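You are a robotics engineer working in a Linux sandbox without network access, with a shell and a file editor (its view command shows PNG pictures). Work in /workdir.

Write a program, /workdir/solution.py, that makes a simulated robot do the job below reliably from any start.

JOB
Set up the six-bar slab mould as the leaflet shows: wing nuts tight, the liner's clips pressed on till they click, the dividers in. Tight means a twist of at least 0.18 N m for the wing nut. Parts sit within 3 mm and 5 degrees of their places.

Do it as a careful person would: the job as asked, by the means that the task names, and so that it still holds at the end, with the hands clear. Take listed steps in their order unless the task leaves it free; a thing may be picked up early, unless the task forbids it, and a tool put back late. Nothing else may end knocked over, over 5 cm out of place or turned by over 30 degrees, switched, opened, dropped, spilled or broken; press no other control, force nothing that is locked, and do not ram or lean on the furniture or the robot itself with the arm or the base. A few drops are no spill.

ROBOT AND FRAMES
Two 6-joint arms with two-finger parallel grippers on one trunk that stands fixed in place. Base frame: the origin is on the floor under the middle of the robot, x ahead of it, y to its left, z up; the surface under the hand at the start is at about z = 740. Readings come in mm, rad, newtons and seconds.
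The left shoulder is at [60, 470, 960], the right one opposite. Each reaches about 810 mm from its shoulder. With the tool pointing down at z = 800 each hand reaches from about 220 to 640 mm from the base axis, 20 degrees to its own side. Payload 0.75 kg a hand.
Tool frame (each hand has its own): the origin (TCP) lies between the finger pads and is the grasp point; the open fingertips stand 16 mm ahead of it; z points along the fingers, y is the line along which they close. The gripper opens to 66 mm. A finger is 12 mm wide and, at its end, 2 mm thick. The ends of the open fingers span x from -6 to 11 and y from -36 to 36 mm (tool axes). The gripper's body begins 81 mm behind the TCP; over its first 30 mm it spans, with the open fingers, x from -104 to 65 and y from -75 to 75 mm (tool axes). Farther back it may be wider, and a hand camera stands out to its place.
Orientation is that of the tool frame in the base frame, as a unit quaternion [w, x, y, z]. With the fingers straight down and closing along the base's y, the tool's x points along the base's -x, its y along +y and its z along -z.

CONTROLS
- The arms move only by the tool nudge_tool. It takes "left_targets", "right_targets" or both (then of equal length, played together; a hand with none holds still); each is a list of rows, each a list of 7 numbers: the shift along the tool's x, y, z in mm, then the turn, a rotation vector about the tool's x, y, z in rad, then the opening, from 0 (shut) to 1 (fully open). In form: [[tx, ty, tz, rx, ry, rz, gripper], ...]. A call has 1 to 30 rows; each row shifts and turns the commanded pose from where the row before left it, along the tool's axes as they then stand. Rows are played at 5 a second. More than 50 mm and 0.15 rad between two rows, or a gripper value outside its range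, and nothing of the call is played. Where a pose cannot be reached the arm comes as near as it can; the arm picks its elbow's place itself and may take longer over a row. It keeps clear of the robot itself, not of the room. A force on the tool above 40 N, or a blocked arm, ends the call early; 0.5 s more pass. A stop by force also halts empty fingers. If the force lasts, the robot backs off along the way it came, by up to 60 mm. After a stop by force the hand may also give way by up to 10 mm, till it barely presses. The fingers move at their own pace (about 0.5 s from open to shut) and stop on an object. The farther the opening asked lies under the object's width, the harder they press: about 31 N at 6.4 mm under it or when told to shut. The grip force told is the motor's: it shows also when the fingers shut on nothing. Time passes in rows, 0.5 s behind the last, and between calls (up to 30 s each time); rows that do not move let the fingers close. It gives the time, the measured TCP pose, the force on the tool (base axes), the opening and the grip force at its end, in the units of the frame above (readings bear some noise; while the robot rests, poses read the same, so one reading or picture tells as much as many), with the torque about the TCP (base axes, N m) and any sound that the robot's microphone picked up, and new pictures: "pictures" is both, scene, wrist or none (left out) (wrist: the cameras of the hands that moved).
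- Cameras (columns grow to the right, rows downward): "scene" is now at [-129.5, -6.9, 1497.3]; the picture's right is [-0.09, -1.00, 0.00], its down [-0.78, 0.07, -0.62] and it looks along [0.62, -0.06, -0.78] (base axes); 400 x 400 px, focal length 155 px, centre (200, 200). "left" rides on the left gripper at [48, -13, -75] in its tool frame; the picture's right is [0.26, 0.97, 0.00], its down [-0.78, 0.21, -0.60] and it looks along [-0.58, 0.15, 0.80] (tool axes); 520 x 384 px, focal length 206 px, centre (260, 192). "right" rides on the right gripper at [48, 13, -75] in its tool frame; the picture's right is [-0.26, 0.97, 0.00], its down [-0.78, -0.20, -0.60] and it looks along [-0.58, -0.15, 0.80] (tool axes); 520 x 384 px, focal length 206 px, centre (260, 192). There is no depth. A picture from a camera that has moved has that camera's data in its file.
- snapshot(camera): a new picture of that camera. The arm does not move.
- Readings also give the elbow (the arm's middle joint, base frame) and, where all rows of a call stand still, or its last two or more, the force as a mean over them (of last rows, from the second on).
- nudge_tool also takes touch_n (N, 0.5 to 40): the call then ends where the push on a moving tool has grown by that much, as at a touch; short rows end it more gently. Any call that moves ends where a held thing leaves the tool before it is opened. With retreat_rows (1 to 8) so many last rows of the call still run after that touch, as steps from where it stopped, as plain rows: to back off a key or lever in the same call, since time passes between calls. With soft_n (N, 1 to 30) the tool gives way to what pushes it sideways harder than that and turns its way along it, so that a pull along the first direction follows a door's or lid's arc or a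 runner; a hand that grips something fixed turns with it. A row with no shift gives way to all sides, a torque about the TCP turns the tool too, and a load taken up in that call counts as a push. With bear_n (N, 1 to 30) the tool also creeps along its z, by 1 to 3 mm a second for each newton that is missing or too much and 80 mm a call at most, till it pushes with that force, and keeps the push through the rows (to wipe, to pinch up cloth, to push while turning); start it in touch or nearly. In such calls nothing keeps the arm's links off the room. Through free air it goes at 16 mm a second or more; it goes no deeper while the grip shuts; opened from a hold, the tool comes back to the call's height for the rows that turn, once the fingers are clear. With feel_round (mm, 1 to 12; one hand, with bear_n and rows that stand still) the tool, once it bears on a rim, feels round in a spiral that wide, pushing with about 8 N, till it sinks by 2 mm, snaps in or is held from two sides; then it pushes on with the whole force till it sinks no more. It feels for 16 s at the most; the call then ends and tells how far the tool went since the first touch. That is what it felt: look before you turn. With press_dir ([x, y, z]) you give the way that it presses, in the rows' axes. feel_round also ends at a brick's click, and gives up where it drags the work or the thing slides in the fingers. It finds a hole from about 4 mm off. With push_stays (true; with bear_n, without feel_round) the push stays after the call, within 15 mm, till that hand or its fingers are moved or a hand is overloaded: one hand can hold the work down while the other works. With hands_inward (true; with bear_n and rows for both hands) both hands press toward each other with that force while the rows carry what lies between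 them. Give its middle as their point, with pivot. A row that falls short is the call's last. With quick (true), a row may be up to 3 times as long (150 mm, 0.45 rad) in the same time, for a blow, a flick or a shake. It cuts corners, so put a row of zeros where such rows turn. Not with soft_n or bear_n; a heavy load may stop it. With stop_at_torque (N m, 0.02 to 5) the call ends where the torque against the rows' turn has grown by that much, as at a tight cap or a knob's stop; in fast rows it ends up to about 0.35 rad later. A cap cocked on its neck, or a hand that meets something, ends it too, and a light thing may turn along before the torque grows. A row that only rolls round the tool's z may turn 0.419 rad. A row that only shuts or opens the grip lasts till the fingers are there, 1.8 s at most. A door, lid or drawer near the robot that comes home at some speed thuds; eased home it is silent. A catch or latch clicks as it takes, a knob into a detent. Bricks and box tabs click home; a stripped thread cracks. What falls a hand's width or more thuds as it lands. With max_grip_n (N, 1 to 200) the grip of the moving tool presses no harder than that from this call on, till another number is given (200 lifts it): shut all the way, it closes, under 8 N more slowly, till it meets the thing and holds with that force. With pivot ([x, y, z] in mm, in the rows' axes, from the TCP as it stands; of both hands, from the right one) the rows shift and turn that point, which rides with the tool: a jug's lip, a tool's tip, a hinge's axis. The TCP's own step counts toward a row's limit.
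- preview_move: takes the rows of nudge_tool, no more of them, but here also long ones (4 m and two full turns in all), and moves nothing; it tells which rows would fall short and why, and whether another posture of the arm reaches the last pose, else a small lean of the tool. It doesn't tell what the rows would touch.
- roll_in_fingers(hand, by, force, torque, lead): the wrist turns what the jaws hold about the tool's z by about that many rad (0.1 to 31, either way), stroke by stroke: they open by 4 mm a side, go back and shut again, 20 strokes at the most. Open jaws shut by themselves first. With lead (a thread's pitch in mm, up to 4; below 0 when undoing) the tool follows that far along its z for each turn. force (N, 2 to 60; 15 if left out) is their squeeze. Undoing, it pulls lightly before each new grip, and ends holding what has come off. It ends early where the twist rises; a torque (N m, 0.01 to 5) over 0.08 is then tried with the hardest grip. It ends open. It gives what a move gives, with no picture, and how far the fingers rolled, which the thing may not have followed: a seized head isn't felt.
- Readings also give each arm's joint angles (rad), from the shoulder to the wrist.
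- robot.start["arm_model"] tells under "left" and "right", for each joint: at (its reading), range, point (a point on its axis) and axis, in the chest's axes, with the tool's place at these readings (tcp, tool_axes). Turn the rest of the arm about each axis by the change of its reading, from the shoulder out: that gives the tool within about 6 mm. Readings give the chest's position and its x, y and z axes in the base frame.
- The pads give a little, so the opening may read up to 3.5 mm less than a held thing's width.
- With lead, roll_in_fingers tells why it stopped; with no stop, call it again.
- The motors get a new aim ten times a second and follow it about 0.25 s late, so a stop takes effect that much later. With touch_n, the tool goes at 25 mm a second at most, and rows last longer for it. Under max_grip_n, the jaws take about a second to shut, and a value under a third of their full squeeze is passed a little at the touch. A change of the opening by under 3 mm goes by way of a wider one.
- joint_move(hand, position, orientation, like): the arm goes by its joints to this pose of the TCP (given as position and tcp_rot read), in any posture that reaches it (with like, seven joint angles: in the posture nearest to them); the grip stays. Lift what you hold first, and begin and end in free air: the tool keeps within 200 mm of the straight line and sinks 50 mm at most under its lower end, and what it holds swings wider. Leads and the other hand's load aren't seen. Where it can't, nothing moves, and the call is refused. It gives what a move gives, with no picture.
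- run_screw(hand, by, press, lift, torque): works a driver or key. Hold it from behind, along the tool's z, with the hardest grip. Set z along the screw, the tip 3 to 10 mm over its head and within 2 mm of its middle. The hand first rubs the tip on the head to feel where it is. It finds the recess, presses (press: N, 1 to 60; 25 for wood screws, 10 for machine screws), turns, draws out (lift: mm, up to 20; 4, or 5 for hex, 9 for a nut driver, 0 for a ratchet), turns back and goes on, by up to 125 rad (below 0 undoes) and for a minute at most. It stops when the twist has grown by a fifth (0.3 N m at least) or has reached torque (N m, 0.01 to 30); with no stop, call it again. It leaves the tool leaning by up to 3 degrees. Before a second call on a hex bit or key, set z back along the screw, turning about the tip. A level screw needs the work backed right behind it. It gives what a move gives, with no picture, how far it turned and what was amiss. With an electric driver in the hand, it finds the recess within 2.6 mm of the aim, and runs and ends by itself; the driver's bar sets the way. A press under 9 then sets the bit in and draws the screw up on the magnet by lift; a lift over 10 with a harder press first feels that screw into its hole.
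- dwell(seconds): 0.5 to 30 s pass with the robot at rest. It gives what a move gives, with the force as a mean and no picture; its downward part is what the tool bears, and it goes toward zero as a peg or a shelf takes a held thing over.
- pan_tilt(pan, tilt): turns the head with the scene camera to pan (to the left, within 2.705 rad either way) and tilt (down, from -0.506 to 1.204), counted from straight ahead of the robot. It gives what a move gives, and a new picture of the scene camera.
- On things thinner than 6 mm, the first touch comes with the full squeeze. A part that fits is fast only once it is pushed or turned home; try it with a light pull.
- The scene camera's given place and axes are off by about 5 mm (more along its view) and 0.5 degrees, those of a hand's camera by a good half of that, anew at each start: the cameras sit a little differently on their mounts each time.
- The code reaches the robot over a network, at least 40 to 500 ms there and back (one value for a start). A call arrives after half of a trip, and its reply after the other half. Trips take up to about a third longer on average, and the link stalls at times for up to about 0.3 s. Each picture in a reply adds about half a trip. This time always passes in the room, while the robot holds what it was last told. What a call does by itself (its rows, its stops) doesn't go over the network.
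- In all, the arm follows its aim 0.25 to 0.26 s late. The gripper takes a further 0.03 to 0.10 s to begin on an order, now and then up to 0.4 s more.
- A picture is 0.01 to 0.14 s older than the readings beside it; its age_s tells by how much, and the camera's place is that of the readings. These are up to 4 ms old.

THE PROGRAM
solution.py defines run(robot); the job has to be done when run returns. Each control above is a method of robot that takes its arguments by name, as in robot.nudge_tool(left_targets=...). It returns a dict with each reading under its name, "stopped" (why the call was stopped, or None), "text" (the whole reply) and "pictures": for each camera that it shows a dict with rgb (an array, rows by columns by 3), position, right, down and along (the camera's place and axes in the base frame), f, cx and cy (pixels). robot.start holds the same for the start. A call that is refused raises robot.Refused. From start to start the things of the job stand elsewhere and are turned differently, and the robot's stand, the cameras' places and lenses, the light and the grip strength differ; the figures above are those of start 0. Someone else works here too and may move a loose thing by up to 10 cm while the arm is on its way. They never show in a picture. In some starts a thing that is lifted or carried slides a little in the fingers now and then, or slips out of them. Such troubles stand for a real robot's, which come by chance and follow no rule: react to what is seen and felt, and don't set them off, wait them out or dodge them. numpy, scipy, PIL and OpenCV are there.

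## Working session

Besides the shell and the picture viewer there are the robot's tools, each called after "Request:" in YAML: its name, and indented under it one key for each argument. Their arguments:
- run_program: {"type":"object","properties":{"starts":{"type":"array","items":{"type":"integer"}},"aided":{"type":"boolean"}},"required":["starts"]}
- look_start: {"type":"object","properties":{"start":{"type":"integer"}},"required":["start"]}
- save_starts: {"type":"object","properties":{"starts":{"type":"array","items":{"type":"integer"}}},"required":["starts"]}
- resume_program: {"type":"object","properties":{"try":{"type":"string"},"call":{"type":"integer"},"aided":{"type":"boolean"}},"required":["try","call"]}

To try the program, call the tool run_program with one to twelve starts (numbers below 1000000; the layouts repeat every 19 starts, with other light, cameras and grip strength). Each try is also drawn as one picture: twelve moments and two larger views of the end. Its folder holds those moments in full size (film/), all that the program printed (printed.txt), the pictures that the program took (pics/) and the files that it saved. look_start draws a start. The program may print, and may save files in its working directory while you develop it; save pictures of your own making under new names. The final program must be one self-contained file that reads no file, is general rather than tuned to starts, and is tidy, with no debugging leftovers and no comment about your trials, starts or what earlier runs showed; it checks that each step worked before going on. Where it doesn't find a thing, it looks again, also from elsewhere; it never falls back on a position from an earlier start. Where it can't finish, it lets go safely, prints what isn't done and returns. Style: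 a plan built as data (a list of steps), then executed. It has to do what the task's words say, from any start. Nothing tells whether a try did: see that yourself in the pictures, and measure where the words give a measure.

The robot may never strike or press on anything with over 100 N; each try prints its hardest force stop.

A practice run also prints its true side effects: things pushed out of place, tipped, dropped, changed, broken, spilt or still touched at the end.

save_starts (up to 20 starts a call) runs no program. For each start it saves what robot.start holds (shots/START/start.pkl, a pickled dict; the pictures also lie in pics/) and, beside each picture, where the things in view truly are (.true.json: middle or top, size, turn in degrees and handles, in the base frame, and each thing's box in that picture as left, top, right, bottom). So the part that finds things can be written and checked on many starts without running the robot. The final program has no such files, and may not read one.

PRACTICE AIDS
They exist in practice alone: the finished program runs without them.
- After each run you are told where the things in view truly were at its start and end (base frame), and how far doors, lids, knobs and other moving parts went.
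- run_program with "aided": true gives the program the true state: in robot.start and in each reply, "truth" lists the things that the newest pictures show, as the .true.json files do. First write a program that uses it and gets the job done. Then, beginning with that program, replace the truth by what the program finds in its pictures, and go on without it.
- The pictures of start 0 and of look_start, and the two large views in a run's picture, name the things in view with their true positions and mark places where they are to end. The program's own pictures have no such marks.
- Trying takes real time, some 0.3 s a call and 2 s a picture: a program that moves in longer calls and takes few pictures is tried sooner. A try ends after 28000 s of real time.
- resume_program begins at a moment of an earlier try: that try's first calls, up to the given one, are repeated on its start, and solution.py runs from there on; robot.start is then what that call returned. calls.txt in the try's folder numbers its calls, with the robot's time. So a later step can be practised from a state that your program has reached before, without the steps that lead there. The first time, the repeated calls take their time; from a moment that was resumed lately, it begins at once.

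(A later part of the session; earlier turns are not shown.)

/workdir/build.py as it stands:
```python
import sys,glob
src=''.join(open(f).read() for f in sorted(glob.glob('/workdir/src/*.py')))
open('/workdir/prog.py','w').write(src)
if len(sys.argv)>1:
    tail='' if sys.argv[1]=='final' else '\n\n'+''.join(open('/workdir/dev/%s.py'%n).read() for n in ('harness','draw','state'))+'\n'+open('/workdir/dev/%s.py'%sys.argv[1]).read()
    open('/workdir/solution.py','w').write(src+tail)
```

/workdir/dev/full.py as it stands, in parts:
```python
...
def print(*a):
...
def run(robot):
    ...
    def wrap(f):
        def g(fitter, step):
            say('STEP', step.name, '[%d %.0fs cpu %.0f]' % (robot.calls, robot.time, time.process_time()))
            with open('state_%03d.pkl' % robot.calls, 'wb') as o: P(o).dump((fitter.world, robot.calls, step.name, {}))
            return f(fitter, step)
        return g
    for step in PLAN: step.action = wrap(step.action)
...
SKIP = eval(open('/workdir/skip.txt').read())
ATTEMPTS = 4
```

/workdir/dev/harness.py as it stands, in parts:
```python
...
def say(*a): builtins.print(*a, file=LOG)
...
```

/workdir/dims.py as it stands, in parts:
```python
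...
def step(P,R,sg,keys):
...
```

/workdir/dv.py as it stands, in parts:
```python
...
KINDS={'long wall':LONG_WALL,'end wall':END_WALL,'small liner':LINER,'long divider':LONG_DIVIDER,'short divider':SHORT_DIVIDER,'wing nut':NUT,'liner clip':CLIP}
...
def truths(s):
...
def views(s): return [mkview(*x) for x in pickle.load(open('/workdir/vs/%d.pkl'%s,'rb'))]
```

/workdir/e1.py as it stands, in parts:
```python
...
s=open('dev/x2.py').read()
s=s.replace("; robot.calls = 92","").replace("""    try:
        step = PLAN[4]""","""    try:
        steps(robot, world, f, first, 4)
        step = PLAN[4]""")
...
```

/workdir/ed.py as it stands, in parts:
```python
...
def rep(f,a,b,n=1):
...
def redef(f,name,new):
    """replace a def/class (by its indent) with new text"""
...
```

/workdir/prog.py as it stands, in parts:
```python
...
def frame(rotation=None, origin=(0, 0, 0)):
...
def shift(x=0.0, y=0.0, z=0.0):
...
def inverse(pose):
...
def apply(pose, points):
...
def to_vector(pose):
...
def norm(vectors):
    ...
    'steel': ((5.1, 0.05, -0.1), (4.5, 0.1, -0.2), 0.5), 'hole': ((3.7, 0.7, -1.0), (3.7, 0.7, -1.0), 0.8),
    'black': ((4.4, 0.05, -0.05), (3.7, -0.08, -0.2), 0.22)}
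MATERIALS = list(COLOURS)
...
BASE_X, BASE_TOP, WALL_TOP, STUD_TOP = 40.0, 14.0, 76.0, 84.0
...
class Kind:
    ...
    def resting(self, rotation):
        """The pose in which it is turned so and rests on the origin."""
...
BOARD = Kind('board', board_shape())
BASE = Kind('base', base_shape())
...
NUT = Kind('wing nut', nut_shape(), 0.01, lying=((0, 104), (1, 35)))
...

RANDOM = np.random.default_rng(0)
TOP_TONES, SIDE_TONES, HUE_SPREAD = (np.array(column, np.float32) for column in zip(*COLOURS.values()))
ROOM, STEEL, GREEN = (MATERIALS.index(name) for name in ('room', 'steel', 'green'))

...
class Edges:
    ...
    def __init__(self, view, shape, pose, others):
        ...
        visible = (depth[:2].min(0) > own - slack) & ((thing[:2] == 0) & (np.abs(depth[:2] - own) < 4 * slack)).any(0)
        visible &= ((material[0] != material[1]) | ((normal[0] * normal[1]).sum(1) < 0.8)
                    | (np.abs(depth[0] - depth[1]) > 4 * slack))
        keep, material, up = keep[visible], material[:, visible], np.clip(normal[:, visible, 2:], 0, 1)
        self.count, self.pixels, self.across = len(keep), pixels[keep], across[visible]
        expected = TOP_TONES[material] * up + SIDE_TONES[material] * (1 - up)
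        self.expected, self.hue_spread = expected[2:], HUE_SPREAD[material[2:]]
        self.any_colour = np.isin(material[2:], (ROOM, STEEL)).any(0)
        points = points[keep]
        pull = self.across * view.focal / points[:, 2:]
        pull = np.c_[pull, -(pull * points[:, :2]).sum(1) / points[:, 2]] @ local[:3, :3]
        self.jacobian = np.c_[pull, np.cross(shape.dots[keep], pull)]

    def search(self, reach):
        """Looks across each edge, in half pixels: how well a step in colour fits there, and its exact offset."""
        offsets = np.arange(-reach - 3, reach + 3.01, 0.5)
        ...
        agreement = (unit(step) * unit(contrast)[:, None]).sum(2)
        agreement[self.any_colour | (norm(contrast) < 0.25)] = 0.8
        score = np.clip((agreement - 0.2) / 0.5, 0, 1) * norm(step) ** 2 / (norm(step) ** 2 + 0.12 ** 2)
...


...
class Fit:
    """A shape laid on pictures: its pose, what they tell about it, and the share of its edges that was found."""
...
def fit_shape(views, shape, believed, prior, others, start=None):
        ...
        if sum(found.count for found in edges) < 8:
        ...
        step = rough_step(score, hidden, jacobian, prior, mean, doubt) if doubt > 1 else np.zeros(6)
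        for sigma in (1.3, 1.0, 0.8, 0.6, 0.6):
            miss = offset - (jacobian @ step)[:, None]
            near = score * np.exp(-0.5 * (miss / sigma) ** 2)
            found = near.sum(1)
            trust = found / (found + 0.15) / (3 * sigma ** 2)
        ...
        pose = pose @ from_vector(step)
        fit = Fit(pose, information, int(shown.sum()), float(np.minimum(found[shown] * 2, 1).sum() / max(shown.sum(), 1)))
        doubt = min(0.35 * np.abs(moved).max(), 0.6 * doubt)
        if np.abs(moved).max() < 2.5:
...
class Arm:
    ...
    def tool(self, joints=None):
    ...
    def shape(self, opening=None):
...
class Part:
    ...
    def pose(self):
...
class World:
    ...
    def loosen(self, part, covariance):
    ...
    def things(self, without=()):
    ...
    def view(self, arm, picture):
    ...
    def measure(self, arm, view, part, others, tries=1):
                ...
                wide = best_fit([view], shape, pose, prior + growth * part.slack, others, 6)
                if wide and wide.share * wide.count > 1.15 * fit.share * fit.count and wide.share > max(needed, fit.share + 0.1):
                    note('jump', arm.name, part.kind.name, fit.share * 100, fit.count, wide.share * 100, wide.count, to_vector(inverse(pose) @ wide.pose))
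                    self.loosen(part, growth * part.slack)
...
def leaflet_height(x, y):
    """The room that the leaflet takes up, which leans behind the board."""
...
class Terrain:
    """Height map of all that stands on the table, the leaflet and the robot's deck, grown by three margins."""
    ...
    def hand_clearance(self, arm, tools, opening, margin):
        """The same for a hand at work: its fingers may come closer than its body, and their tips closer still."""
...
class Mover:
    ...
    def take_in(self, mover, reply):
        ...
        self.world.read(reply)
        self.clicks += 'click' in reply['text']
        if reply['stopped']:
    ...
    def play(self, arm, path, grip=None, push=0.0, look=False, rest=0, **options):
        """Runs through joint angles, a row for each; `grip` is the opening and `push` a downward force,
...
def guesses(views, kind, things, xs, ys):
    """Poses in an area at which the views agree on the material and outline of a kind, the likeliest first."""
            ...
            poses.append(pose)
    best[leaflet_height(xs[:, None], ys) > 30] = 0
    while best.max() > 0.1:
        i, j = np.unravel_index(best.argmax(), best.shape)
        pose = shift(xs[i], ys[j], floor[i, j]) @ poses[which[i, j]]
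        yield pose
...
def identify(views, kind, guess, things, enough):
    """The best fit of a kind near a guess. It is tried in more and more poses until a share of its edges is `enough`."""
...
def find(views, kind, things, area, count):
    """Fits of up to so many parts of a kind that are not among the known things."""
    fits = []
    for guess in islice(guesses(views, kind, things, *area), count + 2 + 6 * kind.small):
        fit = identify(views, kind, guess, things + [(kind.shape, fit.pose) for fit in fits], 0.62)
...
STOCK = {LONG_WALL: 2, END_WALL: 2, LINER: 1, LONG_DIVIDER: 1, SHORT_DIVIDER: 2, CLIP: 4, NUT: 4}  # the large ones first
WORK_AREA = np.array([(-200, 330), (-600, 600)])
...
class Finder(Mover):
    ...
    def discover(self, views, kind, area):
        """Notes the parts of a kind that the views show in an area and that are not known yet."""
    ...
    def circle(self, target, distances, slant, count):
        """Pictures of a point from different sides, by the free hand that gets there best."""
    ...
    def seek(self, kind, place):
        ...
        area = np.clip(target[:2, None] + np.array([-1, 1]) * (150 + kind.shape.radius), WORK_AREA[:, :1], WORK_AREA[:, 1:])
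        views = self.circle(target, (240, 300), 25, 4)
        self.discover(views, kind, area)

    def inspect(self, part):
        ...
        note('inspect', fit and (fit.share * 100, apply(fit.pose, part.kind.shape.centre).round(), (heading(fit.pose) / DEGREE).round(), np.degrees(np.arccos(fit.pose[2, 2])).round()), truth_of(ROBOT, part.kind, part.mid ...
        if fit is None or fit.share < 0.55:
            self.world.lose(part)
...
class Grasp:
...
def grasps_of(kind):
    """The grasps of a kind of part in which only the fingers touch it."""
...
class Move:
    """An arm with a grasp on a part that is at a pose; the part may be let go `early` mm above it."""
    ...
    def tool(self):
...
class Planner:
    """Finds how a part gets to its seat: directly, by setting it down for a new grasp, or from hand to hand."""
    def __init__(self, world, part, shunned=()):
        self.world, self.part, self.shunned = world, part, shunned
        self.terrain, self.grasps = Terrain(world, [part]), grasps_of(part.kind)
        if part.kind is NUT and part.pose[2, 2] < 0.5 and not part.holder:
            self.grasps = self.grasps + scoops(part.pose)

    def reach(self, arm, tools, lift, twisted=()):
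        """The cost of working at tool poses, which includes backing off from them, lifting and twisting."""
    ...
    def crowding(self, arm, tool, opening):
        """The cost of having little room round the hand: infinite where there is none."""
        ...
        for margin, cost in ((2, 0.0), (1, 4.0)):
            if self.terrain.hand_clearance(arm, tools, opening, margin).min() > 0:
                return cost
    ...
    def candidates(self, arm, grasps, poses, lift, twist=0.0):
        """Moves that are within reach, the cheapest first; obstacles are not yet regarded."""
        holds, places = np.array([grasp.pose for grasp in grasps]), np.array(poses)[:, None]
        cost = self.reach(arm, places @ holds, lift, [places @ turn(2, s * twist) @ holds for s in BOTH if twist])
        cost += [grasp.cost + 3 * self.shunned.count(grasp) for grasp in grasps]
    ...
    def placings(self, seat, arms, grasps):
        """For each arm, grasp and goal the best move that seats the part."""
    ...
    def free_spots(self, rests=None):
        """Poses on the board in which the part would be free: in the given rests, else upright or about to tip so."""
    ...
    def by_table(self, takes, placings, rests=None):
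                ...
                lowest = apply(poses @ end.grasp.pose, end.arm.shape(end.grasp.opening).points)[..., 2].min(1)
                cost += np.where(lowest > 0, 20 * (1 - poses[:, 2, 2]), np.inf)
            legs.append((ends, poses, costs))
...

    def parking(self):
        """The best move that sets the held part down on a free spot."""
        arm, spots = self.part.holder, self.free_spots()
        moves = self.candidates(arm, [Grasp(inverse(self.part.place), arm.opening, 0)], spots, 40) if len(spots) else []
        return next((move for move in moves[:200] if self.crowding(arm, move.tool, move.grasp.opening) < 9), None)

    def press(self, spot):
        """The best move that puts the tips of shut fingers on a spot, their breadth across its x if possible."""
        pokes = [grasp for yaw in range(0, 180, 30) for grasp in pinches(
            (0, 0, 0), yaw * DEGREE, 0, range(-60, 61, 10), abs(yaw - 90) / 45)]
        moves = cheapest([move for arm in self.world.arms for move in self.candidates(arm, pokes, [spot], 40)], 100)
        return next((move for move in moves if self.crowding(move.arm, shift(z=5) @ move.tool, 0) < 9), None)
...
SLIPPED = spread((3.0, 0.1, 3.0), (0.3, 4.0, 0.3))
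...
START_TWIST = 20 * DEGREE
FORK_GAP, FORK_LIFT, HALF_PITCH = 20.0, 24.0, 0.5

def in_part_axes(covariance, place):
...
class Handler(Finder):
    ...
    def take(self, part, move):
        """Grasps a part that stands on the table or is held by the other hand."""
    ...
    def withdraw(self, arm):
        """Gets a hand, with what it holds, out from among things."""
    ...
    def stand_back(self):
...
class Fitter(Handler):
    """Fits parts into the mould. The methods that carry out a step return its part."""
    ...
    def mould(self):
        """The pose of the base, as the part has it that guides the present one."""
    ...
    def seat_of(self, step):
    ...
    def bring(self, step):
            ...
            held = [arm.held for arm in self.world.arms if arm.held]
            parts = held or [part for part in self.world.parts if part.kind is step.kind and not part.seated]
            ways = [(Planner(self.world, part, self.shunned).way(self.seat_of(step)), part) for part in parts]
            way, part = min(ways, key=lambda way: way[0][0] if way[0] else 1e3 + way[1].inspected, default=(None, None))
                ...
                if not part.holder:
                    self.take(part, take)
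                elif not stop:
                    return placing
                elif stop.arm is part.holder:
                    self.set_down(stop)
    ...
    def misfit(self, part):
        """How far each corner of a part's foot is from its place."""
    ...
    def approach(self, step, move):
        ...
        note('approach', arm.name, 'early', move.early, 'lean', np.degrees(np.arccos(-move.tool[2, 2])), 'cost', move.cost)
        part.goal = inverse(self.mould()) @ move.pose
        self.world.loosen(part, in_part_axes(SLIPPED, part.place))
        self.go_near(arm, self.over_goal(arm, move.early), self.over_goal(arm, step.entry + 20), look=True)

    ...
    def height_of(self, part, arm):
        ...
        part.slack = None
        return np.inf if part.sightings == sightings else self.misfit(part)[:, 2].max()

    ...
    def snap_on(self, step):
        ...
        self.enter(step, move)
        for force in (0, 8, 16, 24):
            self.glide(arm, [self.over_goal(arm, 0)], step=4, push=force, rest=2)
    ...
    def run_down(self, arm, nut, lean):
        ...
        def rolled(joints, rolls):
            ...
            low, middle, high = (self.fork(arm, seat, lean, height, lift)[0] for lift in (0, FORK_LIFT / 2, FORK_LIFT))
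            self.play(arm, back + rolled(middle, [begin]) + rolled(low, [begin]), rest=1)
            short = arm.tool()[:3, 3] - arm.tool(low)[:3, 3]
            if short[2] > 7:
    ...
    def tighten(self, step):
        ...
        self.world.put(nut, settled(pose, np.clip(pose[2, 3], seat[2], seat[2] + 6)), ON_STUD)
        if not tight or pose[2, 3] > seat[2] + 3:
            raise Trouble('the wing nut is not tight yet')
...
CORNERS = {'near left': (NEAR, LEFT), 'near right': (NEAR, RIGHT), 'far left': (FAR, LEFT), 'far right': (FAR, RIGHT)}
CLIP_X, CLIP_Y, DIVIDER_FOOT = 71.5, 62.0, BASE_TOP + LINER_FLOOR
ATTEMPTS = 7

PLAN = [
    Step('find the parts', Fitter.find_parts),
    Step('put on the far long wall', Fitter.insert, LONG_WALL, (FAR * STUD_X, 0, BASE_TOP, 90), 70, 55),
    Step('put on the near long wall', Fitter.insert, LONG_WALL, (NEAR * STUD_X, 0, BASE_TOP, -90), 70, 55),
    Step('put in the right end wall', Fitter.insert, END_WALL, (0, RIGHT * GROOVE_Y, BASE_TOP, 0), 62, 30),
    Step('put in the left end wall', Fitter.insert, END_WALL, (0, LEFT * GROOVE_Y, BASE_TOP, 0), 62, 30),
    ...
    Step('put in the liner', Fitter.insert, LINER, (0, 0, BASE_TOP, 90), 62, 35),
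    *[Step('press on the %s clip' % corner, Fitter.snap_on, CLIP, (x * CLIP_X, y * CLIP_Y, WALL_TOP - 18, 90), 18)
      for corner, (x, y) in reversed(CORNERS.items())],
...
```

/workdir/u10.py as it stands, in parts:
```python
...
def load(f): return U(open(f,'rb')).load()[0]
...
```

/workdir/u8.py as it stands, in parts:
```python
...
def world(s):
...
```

```bash
cd /workdir; export OMP_NUM_THREADS=1; cat ed.py; cat w4.py; cat > x2.py <<'E'
from u10 import *
w=load('runs/036_start9/state_388.pkl'); nut=[a.held for a in w.arms if a.held][0]
print(nut.pose, nut.place, nut.holder.name, nut.holder.tool())
P=Planner(w,nut)
st=[s for s in PLAN if s.name=='start the far right wing nut'][0]
class F: pass
f=Fitter.__new__(Fitter); f.world=w; f.guide=f.base=w.parts[0]; seat=f.seat_of(st)
pl=P.placings(seat,w.arms,P.grasps); print(len(pl))
takes=[Move(nut.holder,Grasp(inverse(nut.place),nut.holder.opening,0,False),nut.pose,0)]
rest=NUT.resting(frame(nut.pose[:3,:3])); spots=P.free_spots([rest]); print(len(spots))
e=takes[0]; c=P.reach(e.arm,spots@e.grasp.pose,40); low=apply(spots@e.grasp.pose,e.arm.shape(e.grasp.opening).points)[...,2].min(1); print(np.isfinite(c).sum(), low[:3])
print(P.crowding(e.arm,spots[np.argmin(c)]@e.grasp.pose,e.grasp.opening))
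E
python3 x2.py; grep -A8 'STEP start the far right' runs/036_start9/log.txt | head -12 | cut -c1-200
```

```text
import re
def rep(f,a,b,n=1):
    p='/workdir/'+f if '/' in f else [g for g in __import__('glob').glob('/workdir/src/'+f+'*.py')][0]
    s=open(p).read(); assert s.count(a)>=1,('missing',a[:80]); assert n!=1 or s.count(a)==1,('many',a[:80]); open(p,'w').write(s.replace(a,b))
def redef(f,name,new):
    """replace a def/class (by its indent) with new text"""
    p='/workdir/'+f if '/' in f else [g for g in __import__('glob').glob('/workdir/src/'+f+'*.py')][0]
    L=open(p).read().split('\n'); I=[i for i,l in enumerate(L) if re.match(r'\s*(def|class) '+name+r'\b',l)]; assert len(I)==1,(name,I)
    i=I[0]; ind=len(L[i])-len(L[i].lstrip()); j=i+1
    while j<len(L) and (not L[j].strip() or len(L[j])-len(L[j].lstrip())>ind): j+=1
    while not L[j-1].strip(): j-=1
    if not new.strip():
        while j<len(L) and not L[j].strip(): j+=1
    L[i:j]=new.strip('\n').split('\n') if new.strip() else []; open(p,'w').write('\n'.join(L))
def add(f,new):
    p='/workdir/'+f if '/' in f else [g for g in __import__('glob').glob('/workdir/src/'+f+'*.py')][0]
    open(p,'a').write(new)
from dv import *
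for s in eval(sys.argv[1]):
    V=views(s); things=[(BOARD.shape,np.eye(4)),(BASE.shape,shift(BASE_X))]; print('==',s)
    for name in ('long wall','end wall','small liner','long divider','short divider','liner clip','wing nut'):
        k=KINDS[name]; T=[t for t in truths(s) if t['name']==name]; t0=time.time(); out=[]
        for f in find(V,k,things,((-200,240),(-520,580)),len(T)):
            c=apply(f.pose,k.shape.centre); t=min(T,key=lambda t:norm(t['c']-c)); d=norm((t['c']-c)); m=360 if k is LONG_WALL else 180
            y=(heading(f.pose)/DEGREE-t['yaw']+m/2)%m-m/2; r=np.degrees(np.arccos(f.pose[2,2]))
            if k is LONG_WALL and r>170: y=(y+360)%360-180
            if 'wall' in name and r>170: r=180-r
            if d>2.5 or abs(y)>3 or abs(r-t['tilt'])>5: out.append('%.2f '%f.share+('d%.0f y%+.0f r%.0f/%.0f'%(d,y,r,t['tilt']) if d<30 else 'X(%d,%d)'%(c[0],c[1])))
            things.append((k.shape,f.pose))
        n=sum(x[0] is k.shape for x in things)
        if out or n!=len(T) or time.time()-t0>8: print(' %-8s %3.0fs'%(name[:8],time.time()-t0),n,' | '.join(out))
[[  -0.27   -0.43   -0.86 -164.76]
 [  -0.96    0.07    0.27  309.97]
 [  -0.05    0.9    -0.43   39.89]
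 [   0.      0.      0.      1.  ]] [[  0.     0.62   0.78 -10.77]
 [ -1.    -0.     0.     0.11]
 [  0.01  -0.78   0.62   5.28]
 [  0.     0.     0.     1.  ]] left [[  -0.94    0.27   -0.2  -173.89]
 [   0.26    0.96    0.11  312.07]
 [   0.22    0.05   -0.97   47.39]
 [   0.      0.      0.      1.  ]]
26
461
381 [-0.85 -0.85 -0.85]
inf
STEP start the far right wing nut [381 943s cpu 110]
  [383 950s] inspect (81.86684220205973, array([-171.,  312.,   -3.]), np.float64(-107.0), np.float64(118.0)) (array([-171.,  312.,   -3.]), -107.0, 118)
  [387 960s] took wing nut left w 35 33.4 False lean 13.3 [-0.4 0.7 -0.9]
TROUBLE start the far right wing nut: no wing nut can be brought to its place
STEP start the far right wing nut [388 962s cpu 115]
TROUBLE start the far right wing nut: no wing nut can be brought to its place
STEP start the far right wing nut [388 962s cpu 116]
TROUBLE start the far right wing nut: no wing nut can be brought to its place
STEP start the far right wing nut [388 962s cpu 117]
TROUBLE start the far right wing nut: no wing nut can be brought to its place
END Not done: start the far right wing nut, tighten the far right wing nut, put in the liner, press on the far right clip, press on the far left clip, press on the near right clip, press on the near l
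```

```bash
cd /workdir; export OMP_NUM_THREADS=1; grep -v '^      play' runs/036_start15/log.txt | tail -8 | cut -c1-200; ls runs/036_start15/*.pkl; grep -n "def views" -A8 dv.py; sed -n '/tighten the near left/,/start the near right/p' runs/036_start9/log.txt | cut -c1-170 | grep -v 'stroke.*False' | head -60
```

```text
  [282 629s] depth [[ 3.2 3.6 32.5] [ 3.2 3.6 32.8]] 0
  [285 636s] depth [[ 3. 3.4 32.7] [ 2.8 3.4 32.9]] 0
  [291 643s] align [1.2 1.7 9.8] [ 1.3 1.8 10.2] 0
  [294 646s] jump left clip 27.2 59 70.7 62 [-0. -1.3 5.63 0.04 0. 0. ]
  [294 646s] depth [[ 1.2 2.8 36.2] [ 0.9 2.8 36.3]] 0
  [297 653s] depth [[-0.6 5.3 33.4] [-0.9 5.3 34.2]] 1
TROUBLE press on the far right clip: the clip does not go in
END Not done: press on the far right clip, press on the far left clip, press on the near right clip, press on the near left clip, put in the long divider, put in the left short divider, put in the rig
runs/036_start15/plays.pkl
runs/036_start15/state_000.pkl
runs/036_start15/state_024.pkl
runs/036_start15/state_043.pkl
runs/036_start15/state_063.pkl
runs/036_start15/state_080.pkl
runs/036_start15/state_106.pkl
runs/036_start15/state_123.pkl
runs/036_start15/state_169.pkl
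runs/036_start15/state_174.pkl
runs/036_start15/state_240.pkl
runs/036_start15/views.pkl
35:def views(s): return [mkview(*x) for x in pickle.load(open('/workdir/vs/%d.pkl'%s,'rb'))]
STEP tighten the near left wing nut [161 389s cpu 81]
  [161 389s] fork left 0.0
  [162 391s] nut 85.6 149 [-0.5 0.1 7.4] 84.8 (array([-34., 128.,  91.]), -95.0, 0)
   !! 189 nudge_tool stopped in row 19 (left hand): the torque grew by the amount asked; the commanded pose is now the measured one
  [189 483s] stroke 0.0 16.4 True -77.5 [-0. 0.2 -0.1] [ 3.6 14.9 -4. ]
  [191 486s] wring -3.0 -83.1
  [192 487s] wring -5.3 -88.7
  [193 489s] wring -6.3 -94.4
  [194 490s] wring -7.7 -100.2
  [195 491s] wring -9.0 -105.8
  [196 493s] wring -8.1 -111.6
  [197 494s] wring -9.0 -117.5
  [198 496s] wring -14.8 -122.9
  [201 501s] nut 84.7 145 [0.6 0.9 1.2] 114.8 (array([-34., 128.,  86.]), -65.0, 0)
TROUBLE tighten the near left wing nut: the wing nut is not tight yet
STEP tighten the near left wing nut [203 504s cpu 82]
  [203 504s] fork left 0.0
  [204 507s] nut 89.8 141 [-1.1 0.2 3.7] 114.6 (array([-34., 128.,  86.]), -65.0, 0)
   !! 207 nudge_tool stopped in row 7 (left hand): the torque grew by the amount asked; the commanded pose is now the measured one
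  [207 513s] stroke 1.2 11.1 True -80.3 [ 0.7 0.5 -0.3] [ 3.5 14.6 -4.5]
  [209 516s] wring -5.2 -85.6
  [210 518s] wring -11.2 -91.4
  [211 519s] wring -9.8 -97.3
  [212 520s] wring -11.7 -102.8
  [213 522s] wring -4.4 -108.8
  [214 523s] wring -11.8 -114.4
  [215 525s] wring -11.2 -120.1
  [216 526s] wring -12.0 -125.7
  [219 531s] nut 85.9 149 [0.4 0.7 1.1] 114.7 (array([-35., 128.,  86.]), -67.0, 0)
TROUBLE tighten the near left wing nut: the wing nut is not tight yet
STEP tighten the near left wing nut [219 531s cpu 83]
  [219 531s] fork left 0.0
  [220 535s] nut 87.8 147 [-1.3 0.2 4.2] 113.1 (array([-35., 128.,  86.]), -67.0, 0)
   !! 223 nudge_tool stopped in row 8 (left hand): the torque grew by the amount asked; the commanded pose is now the measured one
  [223 542s] stroke 1.1 -23.2 True -107.9 [-0.4 0.1 0.3] [-0.4 3. -2.2]
  [225 545s] wring -12.5 -113.4
  [226 546s] wring -22.8 -118.6
  [227 548s] wring -25.3 -124.6
  [228 550s] wring -31.3 -130.3
  [229 551s] wring -35.5 -135.9
  [230 552s] wring -25.5 -141.7
  [231 554s] wring -30.5 -147.3
  [232 555s] wring -30.2 -153.2
  [235 560s] nut 85.0 121 [0.6 0.2 0.7] 79.9 (array([-35., 128.,  86.]), -101.0, 0)
TROUBLE tighten the near left wing nut: the wing nut is not tight yet
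STEP tighten the near left wing nut [235 560s cpu 85]
  [235 560s] fork left 0.0
  [236 564s] nut 85.7 154 [-1. 0.3 3.5] 79.5 (array([-35., 128.,  86.]), -101.0, 0)
   !! 239 nudge_tool stopped in row 7 (left hand): the torque grew by the amount asked; the commanded pose is now the measured one
  [239 571s] stroke 0.7 6.2 True 63.7 [-0.8 -0.1 0.4] [ 3.1 3.2 -1.8]
  [241 574s] wring -21.2 58.3
  [242 575s] wring -43.4 53.3
  [245 580s] nut 86.8 141 [-0.5 -0.3 0.9] -110.9 (array([-35., 128.,  86.]), -111.0, 0)
STEP start the near right wing nut [245 580s cpu 86]
```

```bash
cd /workdir; export OMP_NUM_THREADS=1; tail -3 runs/036_start15/calls.txt | cut -c1-200; cat > x2.py <<'E'
from u10 import *
w=load('runs/036_start15/state_240.pkl'); nut=[a.held for a in w.arms if a.held][0]
print(nut.pose, nut.place, nut.holder.name, nut.holder.tool())
P=Planner(w,nut); arm=nut.holder; spots=P.free_spots()
moves = P.candidates(arm, [Grasp(inverse(nut.place), arm.opening, 0)], spots, 40); print(len(spots),len(moves),[P.crowding(arm,m.tool,m.grasp.opening) for m in moves[:10]], P.parking())
E
python3 x2.py
```

```text
299 657.4 s nudge_tool
300 660.5 s nudge_tool
301 665.2 s nudge_tool
[[ -0.01  -1.    -0.03 113.11]
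 [  1.    -0.01  -0.01 -57.76]
 [  0.01  -0.03   1.   112.73]
 [  0.     0.     0.     1.  ]] [[-0.01  0.66 -0.75 16.13]
 [ 1.    0.01  0.   -0.28]
 [ 0.01 -0.75 -0.66 33.67]
 [ 0.    0.    0.    1.  ]] right [[ -0.64  -0.02   0.77  97.42]
 [ -0.     1.     0.03 -58.43]
 [ -0.77   0.02  -0.64 146.61]
 [  0.     0.     0.     1.  ]]
376 67 [4.0, inf, inf, inf, inf, inf, inf, inf, 4.0, inf] Move(arm=<prog.Arm object at 0x7f659ec6ca50>, grasp=Grasp(pose=array([[-0.01,  1.  ,  0.01, -0.08],
       [ 0.66,  0.01, -0.75, 14.59],
       [-0.75,  0.  , -0.66, 34.36],
       [ 0.  ,  0.  ,  0.  ,  1.  ]]), width=30.7, cost=0, firm=True, push=0.0), pose=array([[   0.87,   -0.5 ,    0.  , -100.  ],
       [   0.5 ,    0.87,    0.  , -210.  ],
       [   0.  ,    0.  ,    1.  ,    0.  ],
       [   0.  ,    0.  ,    0.  ,    1.  ]]), cost=np.float64(0.14306561101260243), early=0.0)
```

```bash
cd /workdir; export OMP_NUM_THREADS=1; time python3 w4.py "(3,9,10,18,15)" > /tmp/w4_before.txt 2>&1 &
cd /workdir; cp -r src src_036; cat > e1.py <<'E'
from ed import *
rep('f_', "self.clicks += 'click' in reply['text']", "self.clicks += any(sound in reply['text'] for sound in ('snap', 'click'))")
# vision
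rep('b_', "'black': ((4.4, 0.05, -0.05), (3.7, -0.08, -0.2), 0.22)", "'black': ((4.4, 0.05, -0.05), (3.7, 0.0, -0.2), 0.38)")
rep('c_', """        points = points[keep]
        pull = self.across""", """        self.plain = norm(self.expected[0] - self.expected[1]) < 0.25
        points = points[keep]
        self.blur = MODEL_ERROR * view.focal / points[:, 2]
        pull = self.across""")
rep('c_', "agreement[self.any_colour | (norm(contrast) < 0.25)] = 0.8", "agreement[self.any_colour | self.plain] = 0.8")
rep('c_', "RANDOM = np.random.default_rng(0)\n", "RANDOM = np.random.default_rng(0)\nMODEL_ERROR = 0.22  # mm\n")
rep('c_', """        for sigma in (1.3, 1.0, 0.8, 0.6, 0.6):
            miss = offset - (jacobian @ step)[:, None]
            near = score * np.exp(-0.5 * (miss / sigma) ** 2)
""", """        blur, plain = (np.concatenate([getattr(found, name) for found in edges]) for name in ('blur', 'plain'))
        for sigma in np.hypot.outer((1.3, 1.0, 0.8, 0.55, 0.55), blur):
            miss = offset - (jacobian @ step)[:, None]
            near = score * np.exp(-0.5 * (miss / sigma[:, None]) ** 2)
""")
rep('c_', """        fit = Fit(pose, information, int(shown.sum()), float(np.minimum(found[shown] * 2, 1).sum() / max(shown.sum(), 1)))
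""", """        worth = shown * (1 - 0.5 * plain)
        fit = Fit(pose, information, int(shown.sum()), float(np.minimum(2 * found, 1) @ worth / max(worth.sum(), 1)))
""")
rep('e_', """                if wide and wide.share * wide.count > 1.15 * fit.share * fit.count and wide.share > max(needed, fit.share + 0.1):
""", """                if wide is None or wide.share < max(needed, fit.share + 0.1):
                    continue
                jump = to_vector(inverse(pose) @ wide.pose)
                if wide.share * wide.count - fit.share * fit.count > 10 + 3 * jump @ inverse(prior + part.slack) @ jump:
""")
# planner
rep('h_', """        self.terrain, self.grasps = Terrain(world, [part]), grasps_of(part.kind)
""", """        self.terrain, self.grasps = Terrain(world, [part]), grasps_of(part.kind)
        self.leeway = 2.5 * bool(part.holder)  # a real grasp may reach a little deeper than the planned one
""")
rep('h_', "if self.terrain.hand_clearance(arm, tools, opening, margin).min() > 0:", "if self.terrain.hand_clearance(arm, tools, opening, margin).min() > -self.leeway:")
rep('h_', "cost += np.where(lowest > 0, 20 * (1 - poses[:, 2, 2]), np.inf)", "cost += np.where(lowest > -self.leeway * (ends is takes), 20 * (1 - poses[:, 2, 2]), np.inf)")
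redef('h_', 'parking', '''
    def parking(self):
        """The best move that sets the held part down on a free spot: upright if possible, else as it is held."""
        arm, as_held = self.part.holder, [self.part.kind.resting(frame(self.part.pose[:3, :3]))]
        for rests, height in ((None, 0), (as_held, 0), (as_held, 8)):
            spots = shift(z=height) @ self.free_spots(rests)
            for move in self.candidates(arm, [Grasp(inverse(self.part.place), arm.opening, 0)], spots, 40)[:200]:
                if self.crowding(arm, move.tool, move.grasp.opening) < 9:
                    return move
        return None
''')
rep('h_', "np.array(poses)[:, None]\n", "np.reshape(poses, (-1, 1, 4, 4))\n")
rep('j_', "71.5, 62.0,", "71.5, 60.5,")
rep('j_', "WALL_TOP - 18, 90), 18)", "WALL_TOP - 16.5, 90), 16.5)")
# fork
rep('i_', "FORK_GAP, FORK_LIFT, HALF_PITCH = 20.0, 24.0, 0.5", "FORK_GAP, FORK_LIFT, HALF_PITCH = 20.0, 24.0, 0.5")
rep('i_', """            self.play(arm, back + rolled(middle, [begin]) + rolled(low, [begin]), rest=1)
""", """            path = back + rolled(middle, [begin]) + rolled(low, [begin, begin])
            self.play(arm, path[:-1] + [None], grip=[FORK_GAP] * (len(path) - 1) + [14.5 + 5.5 * np.sin(lean)])
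""")
rep('i_', "if not tight or pose[2, 3] > seat[2] + 3:", "if not tight or pose[2, 3] > seat[2] + 4:")
rep('i_', """            path = back + rolled(middle, [begin]) + rolled(low, [begin, begin])
            self.play(arm, path[:-1] + [None], grip=[FORK_GAP] * (len(path) - 1) + [14.5 + 5.5 * np.sin(lean)])
""", """            path = back + rolled(middle, [begin]) + rolled(low, [begin])
            self.play(arm, path + [None], grip=[FORK_GAP] * len(path) + [14.5 + 5.5 * np.sin(lean)])
""")
# parts left in a seat
rep('i_', """            parts = held or [part for part in self.world.parts if part.kind is step.kind and not part.seated]
""", """            loose = [part for part in self.world.parts if part.kind is step.kind and not part.seated]
            stuck = [part for part in loose if norm(part.middle - apply(self.seat_of(step).goals[0], step.kind.shape.centre)) < 30]
            parts = held or stuck or loose
""")
rep('i_', """                    self.take(part, take)
                elif""", """                    self.take(part, take)
                    if stuck:
                        self.withdraw(take.arm)
                elif""")
rep('i_', "return np.inf if part.sightings == sightings else self.misfit(part)[:, 2].max()", "return np.inf if part.sightings == sightings else np.abs(self.misfit(part)[:, 2]).max()")
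rep('i_', """        part.goal = inverse(self.mould()) @ move.pose
        self.world.loosen(part, in_part_axes(SLIPPED, part.place))
""", """        part.goal = inverse(self.mould()) @ move.pose
        self.world.loosen(part, in_part_axes(SLIPPED / 4, part.place))
""")
rep('i_', "for force in (0, 8, 16, 24):", "for force in (0, 12, 24):")
rep('g_', """        views = self.circle(target, (240, 300), 25, 4)
        self.discover(views, kind, area)
""", """        views = self.circle(target, (240, 300), 25, 4)
        self.discover(views, kind, area)
""")
E
python3 e1.py; wait; cat /tmp/w4_before.txt
```

```text
== 3
 long wal   4s 2 0.68 d2 y-180 r86/95
== 9
 liner cl   2s 4 0.63 d2 y-86 r16/21
== 10
 liner cl   2s 4 0.66 d2 y+87 r2/0
 wing nut  10s 4 0.83 X(-124,-342)
== 18
 liner cl   2s 4 0.63 d2 y-3 r91/0
 wing nut  13s 4 
== 15
 wing nut   6s 4 0.78 d1 y+1 r5/0
real	1m27.241s
user	1m26.904s
sys	0m0.741s
```

```bash
cd /workdir; export OMP_NUM_THREADS=1; python3 build.py; sed -i 's/((-200,240),(-520,580))/WORK_AREA/; s/if d>2.5 or/if len(sys.argv)>2 or d>2.5 or/' w4.py; (python3 w4.py "(3,9,10,18,15,0,1,2,4)" > /tmp/a.txt 2>&1 & python3 w4.py "(5,6,7,8,11,12,13,14,16,17)" > /tmp/b.txt 2>&1; wait); cat /tmp/a.txt /tmp/b.txt
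```

```text
== 3
 long wal   2s 2 0.67 d2 y-180 r86/95
== 9
 liner cl   4s 4 0.62 d1 y-89 r16/21
== 10
 wing nut  13s 4 0.62 X(-113,-348)
== 18
 wing nut  13s 4 0.78 X(-124,-342)
== 15
== 0
== 1
== 2
 wing nut  12s 4 0.81 d3 y-1 r1/0
== 4
 wing nut  12s 4 0.80 d3 y+1 r4/0 | 0.63 d12 y-72 r94/44
== 5
 wing nut  17s 4 0.72 d4 y+0 r3/0 | 0.57 X(-108,266)
== 6
== 7
 wing nut   4s 4 0.88 d1 y-7 r6/0
== 8
 wing nut  13s 4 0.78 d3 y-1 r3/0 | 0.61 X(-34,-358)
== 11
== 12
 wing nut  10s 4 
== 13
== 14
 liner cl   2s 4 0.65 d2 y+90 r3/0
== 16
 liner cl   2s 4 0.70 d3 y-2 r18/17
== 17
 liner cl  12s 4 
```

```bash
cd /workdir; export OMP_NUM_THREADS=1; cat > w5.py <<'E'
from dv import *
for s in eval(sys.argv[1]):
    V=views(s); things=[(BOARD.shape,np.eye(4)),(BASE.shape,shift(BASE_X))]; print('==',s)
    f='/tmp/things%d.pkl'%s
    if os.path.exists(f): things+=[(KINDS[n].shape,T) for n,T in pickle.load(open(f,'rb'))]
    else:
        L=[]
        for name in ('long wall','end wall','small liner','long divider','short divider','liner clip'):
            k=KINDS[name]
            for ft in find(V,k,things,WORK_AREA,STOCK[k]): things.append((k.shape,ft.pose)); L.append((name,ft.pose))
        pickle.dump(L,open(f,'wb'))
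    T=[t for t in truths(s) if t['name']=='wing nut']; print([(t['c'][:2].round().tolist(),t['tilt']) for t in T]); o=[]
    for g in islice(guesses(V,NUT,things,*WORK_AREA),14):
        ft=identify(V,NUT,g,things,0.62); d=min(norm(t['c'][:2]-g[:2,3]) for t in T)
        o.append('%s(%d,%d)%s'%('T' if d<15 else 'x',*g[:2,3],'%.2f/%d/z%d/r%d'%(ft.share,ft.count,apply(ft.pose,NUT.shape.points)[:,2].min(),np.degrees(np.arccos(ft.pose[2,2]))) if ft else '-'))
    print(' '.join(o))
E
(python3 w5.py "(10,18,4)" > /tmp/a.txt 2>&1 & python3 w5.py "(5,8,2)" > /tmp/b.txt 2>&1; wait); cat /tmp/a.txt /tmp/b.txt
```

```text
== 10
[([-53.0, 383.0], 0), ([107.0, 466.0], 0), ([-104.0, 449.0], 90), ([106.0, 406.0], 0)]
T(-53,382)0.84/350/z0/r1 T(-104,442)0.78/351/z-8/r91 x(-168,-325)- x(-23,-298)0.46/224/z1/r23 x(-23,-234)0.52/198/z-2/r7 x(32,-435)0.54/111/z-10/r11 T(104,465)0.81/134/z-11/r4 x(1,-427)0.59/180/z-12/r7 x(-113,-360)0.71/101/z-2/r48 x(58,-441)0.64/119/z-8/r32 x(-116,-307)0.44/221/z0/r25 x(-119,-201)- x(-68,-291)0.51/139/z-1/r19 x(-176,-184)-
== 18
[([17.0, 439.0], 90), ([-186.0, 104.0], 0), ([48.0, 528.0], 0), ([84.0, 442.0], 90)]
T(-186,105)0.69/385/z-10/r3 T(44,526)0.70/251/z-9/r0 T(22,441)0.74/389/z-8/r92 T(89,442)0.72/315/z-8/r90 x(-23,-234)0.50/200/z-3/r108 x(-69,-294)0.52/205/z1/r37 x(-26,-370)0.35/214/z-4/r14 x(-114,-307)0.46/306/z1/r49 x(-111,-358)0.59/96/z-1/r32 x(-26,-301)0.39/238/z1/r5 x(116,-241)- x(68,441)0.70/357/z-8/r90 x(-111,9)- x(-59,-357)0.52/96/z-3/r35
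== 4
[([53.0, 524.0], 0), ([42.0, 435.0], 44), ([96.0, 423.0], 0), ([-69.0, 418.0], 0)]
T(40,435)0.80/391/z-8/r42 T(-69,417)0.86/390/z0/r0 x(-24,-295)0.45/259/z-3/r46 x(-23,-234)0.54/241/z0/r36 T(50,514)0.76/181/z-9/r0 x(-23,-367)0.47/168/z-1/r18 T(97,426)0.79/142/z-3/r2 x(-68,-292)0.56/148/z6/r31 x(-170,280)0.52/136/z-6/r107 x(-114,-294)0.43/235/z-3/r28 x(79,-423)0.54/182/z-3/r50 x(-152,112)- x(-101,-102)- x(-23,-322)0.56/135/z-2/r34
== 5
[([-4.0, 424.0], 0), ([120.0, 407.0], 0), ([62.0, 510.0], 0), ([-126.0, 302.0], 0)]
T(-126,303)0.88/334/z0/r0 x(-24,-370)0.42/394/z2/r17 x(-26,-307)0.43/273/z-2/r12 x(-54,316)- T(-5,426)0.72/305/z-3/r2 T(61,510)0.87/260/z-9/r1 x(-24,-237)0.51/161/z-6/r133 x(-69,-292)0.55/193/z-1/r30 x(-114,-309)0.45/292/z0/r52 x(-107,-358)0.54/173/z-4/r3 x(-111,273)0.57/188/z-2/r45 x(-24,-282)0.44/248/z-4/r33 x(-44,280)0.52/177/z-1/r111 T(115,411)0.85/94/z0/r2
== 8
[([196.0, 259.0], 0), ([-148.0, 340.0], 0), ([127.0, 439.0], 0), ([-187.0, 227.0], 0)]
T(-186,228)0.78/301/z-9/r0 T(-146,340)0.83/370/z0/r0 x(-24,-234)0.54/157/z-3/r91 x(-24,-307)0.45/284/z-2/r6 x(-68,-292)0.44/246/z-2/r9 T(122,439)0.73/121/z-10/r1 x(-62,-360)0.53/190/z0/r41 x(-23,-282)0.49/269/z-2/r37 x(-66,-319)0.50/244/z5/r98 x(-26,-367)0.47/150/z-2/r34 x(-38,154)0.40/222/z2/r10 x(-116,-307)0.47/181/z2/r25 x(-68,-198)- T(188,262)0.58/245/z-9/r9
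== 2
[([-126.0, 43.0], 0), ([-178.0, 207.0], 0), ([149.0, 245.0], 0), ([-125.0, 467.0], 0)]
T(-126,43)0.80/323/z0/r0 T(-125,465)0.81/297/z-10/r0 x(-23,-234)0.48/184/z-4/r12 x(-114,-307)0.47/220/z0/r108 x(-69,-294)0.43/199/z1/r7 T(-170,207)0.70/252/z-10/r3 x(-24,-369)0.45/146/z0/r43 x(-26,-300)0.42/183/z-1/r39 x(130,-301)0.51/88/z-6/r33 x(-117,366)- T(148,247)0.82/196/z0/r5 x(-107,-358)0.51/126/z-5/r111 x(151,-336)0.45/127/z-13/r37 x(-113,-282)0.47/132/z-4/r21
```

```bash
cd /workdir; export OMP_NUM_THREADS=1; cat > e1.py <<'E'
from ed import *
rep('g_', """    best[leaflet_height(xs[:, None], ys) > 30] = 0
""", """    best[leaflet_height(xs[:, None], ys) > 30] = 0
    if kind.small:
        best[np.ix_(np.abs(xs + 80) < 70, np.abs(ys + 300) < 80)] *= 0.4  # the rack is full of shadows
""")
rep('g_', "count + 2 + 6 * kind.small", "count + 2 + 8 * kind.small")
rep('g_', "if fit is None or fit.share < 0.55:", "if fit is None or fit.share < 0.6:")
rep('j_', "ATTEMPTS = 7", "ATTEMPTS = 8")
E
python3 e1.py; python3 build.py; (python3 w4.py "(10,18,4)" > /tmp/a.txt 2>&1 & python3 w4.py "(5,8,2)" > /tmp/b.txt 2>&1; wait); cat /tmp/a.txt /tmp/b.txt
cat > x2.py <<'E'
from u10 import *
w=load('runs/036_start9/state_388.pkl'); nut=[a.held for a in w.arms if a.held][0]
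P=Planner(w,nut)
st=[s for s in PLAN if s.name=='start the far right wing nut'][0]
f=Fitter.__new__(Fitter); f.world=w; f.guide=f.base=w.parts[0]; seat=f.seat_of(st)
way=P.way(seat); print(way and (way[0], way[2].pose, way[3].cost)); print(P.parking().pose)
E
python3 x2.py
```

```text
== 10
 wing nut  13s 4 0.82 d3 y-3 r3/0
== 18
 wing nut  16s 4 
== 4
 wing nut   2s 4 0.81 d3 y+1 r3/0
== 5
 wing nut   8s 4 
== 8
 wing nut  16s 4 
== 2
(np.float64(88.25926477403974), array([[  0.96,  -0.07,  -0.27, -96.62],
       [ -0.27,  -0.43,  -0.86, 253.2 ],
       [ -0.05,   0.9 ,  -0.43,   9.61],
       [  0.  ,   0.  ,   0.  ,   1.  ]]), np.float64(26.72876912044297))
[[  -0.27   -0.43   -0.86 -119.8 ]
 [  -0.96    0.07    0.27  346.62]
 [  -0.05    0.9    -0.43    9.61]
 [   0.      0.      0.      1.  ]]
```

```bash
cd /workdir; cat > e1.py <<'E'
from ed import *
rep('dev/full.py', "            return f(fitter, step)\n", """            TRIED[step] += 1
            if TRIED[step] > GIVE_UP:
                say('GIVEN UP', step.name); sys.stdout.write('gave up %s\\n' % step.name); fitter.stand_back(); return None
            return f(fitter, step)
""")
rep('dev/full.py', "ATTEMPTS = 4", "GIVE_UP, TRIED = 4, Counter()")
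E
python3 e1.py; echo "{}" > skip.txt; python3 build.py full
```

```text
(no output)
```

Request:
run_program:
  starts: [9,15]
  aided: true

```text
start 9: the program ran to its end; ended at 1546 s after 626 calls; force stops 0; side effects: none; picture: runs/038_start9/film.png
truly, at the start (base frame, mm): long wall middle [482.0, 215.0, 780.0], turned 0.0 degrees; end wall middle [552.0, 330.0, 780.0], turned 0.0 degrees; long wall middle [482.0, 270.0, 780.0], turned 0.0 degrees; end wall middle [552.0, 390.0, 780.0], turned 0.0 degrees; small liner middle [539.0, -241.0, 780.0], turned -88.0 degrees; long divider middle [447.0, -280.0, 780.0], turned -90.0 degrees; short divider middle [402.0, -280.0, 780.0], turned -90.0 degrees; short divider middle [357.0, -280.0, 780.0], turned -90.0 degrees; wing nut middle [439.0, 374.0, 758.0], turned -45.0 degrees; wing nut middle [399.0, 167.0, 758.0], turned 90.0 degrees; wing nut middle [585.0, 499.0, 749.0], turned 57.0 degrees; liner clip middle [309.0, 149.0, 754.0], turned -75.0 degrees; liner clip middle [315.0, 53.0, 759.0], turned 165.0 degrees; liner clip middle [370.0, -43.0, 763.0], turned -92.0 degrees; liner clip middle [314.0, -94.0, 754.0], turned -177.0 degrees; slab mould board middle [482.0, 20.0, 755.0], turned -90.0 degrees
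truly, at the end (base frame, mm): long wall middle [447.0, 21.0, 794.0], turned -90.0 degrees; end wall middle [521.0, 123.0, 794.0], turned 0.0 degrees; long wall middle [595.0, 21.0, 794.0], turned -90.0 degrees; end wall middle [522.0, -81.0, 794.0], turned -180.0 degrees; small liner middle [521.0, 20.0, 794.0], turned -90.0 degrees; long divider middle [521.0, 21.0, 795.0], turned -90.0 degrees; short divider middle [521.0, -10.0, 795.0], turned 0.0 degrees; wing nut middle [447.0, 148.0, 835.0], turned -80.0 degrees; wing nut middle [596.0, -107.0, 835.0], turned -30.0 degrees; liner clip middle [449.0, 81.0, 824.0], turned 90.0 degrees; liner clip middle [592.0, 79.0, 824.0], turned -90.0 degrees; liner clip middle [593.0, -42.0, 824.0], turned -89.0 degrees; liner clip middle [450.0, -43.0, 824.0], turned -90.0 degrees
gave up start the far left wing nut
The mould is set up. t=1546 troubles=10

start 15: the program ran to its end; ended at 153 s after 49 calls; force stops 0; side effects: none; picture: runs/038_start15/film.png
truly, at the start (base frame, mm): long wall middle [432.0, 265.0, 780.0], turned 0.0 degrees; end wall middle [502.0, 380.0, 780.0], turned 0.0 degrees; long wall middle [432.0, 320.0, 780.0], turned 0.0 degrees; end wall middle [502.0, 440.0, 780.0], turned 0.0 degrees; small liner middle [525.0, -317.0, 780.0], turned 147.0 degrees; long divider middle [397.0, -230.0, 780.0], turned -90.0 degrees; short divider middle [352.0, -230.0, 780.0], turned -90.0 degrees; short divider middle [307.0, -230.0, 780.0], turned -90.0 degrees; wing nut middle [575.0, 519.0, 749.0], turned 54.0 degrees; wing nut middle [449.0, 567.0, 749.0], turned -176.0 degrees; wing nut middle [326.0, 185.0, 758.0], turned 115.0 degrees; liner clip middle [380.0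, 460.0, 763.0], turned -104.0 degrees; liner clip middle [554.0, -136.0, 763.0], turned 142.0 degrees; liner clip middle [317.0, 35.0, 763.0], turned 90.0 degrees; liner clip middle [496.0, -150.0, 763.0], turned -21.0 degrees; slab mould board middle [432.0, 70.0, 755.0], turned -90.0 degrees
truly, at the end (base frame, mm): long wall middle [547.0, 70.0, 794.0], turned 90.0 degrees; end wall middle [502.0, 380.0, 780.0], turned 0.0 degrees; long wall middle [432.0, 320.0, 780.0], turned 0.0 degrees; end wall middle [502.0, 440.0, 780.0], turned 0.0 degrees; small liner middle [525.0, -317.0, 780.0], turned 147.0 degrees; long divider middle [397.0, -230.0, 780.0], turned -90.0 degrees; short divider middle [352.0, -230.0, 780.0], turned -90.0 degrees; short divider middle [307.0, -230.0, 780.0], turned -90.0 degrees; wing nut middle [267.0, 173.0, 749.0], turned 143.0 degrees; wing nut middle [326.0, 185.0, 758.0], turned 116.0 degrees; liner clip middle [380.0, 460.0, 763.0], turned -104.0 degrees; liner clip middle [554.0, -136.0, 763.0], turned 142.0 degrees; liner clip middle [317.0, 35.0, 763.0], turned 90.0 degrees; liner clip middle [496.0, -150.0, 763.0], turned -21.0 degrees; mould base middle [472.0, 70.0, 791.0], turned -90.0 degrees; slab mould board middle [432.0, 70.0, 755.0], turned -90.0 degrees
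crashed
```

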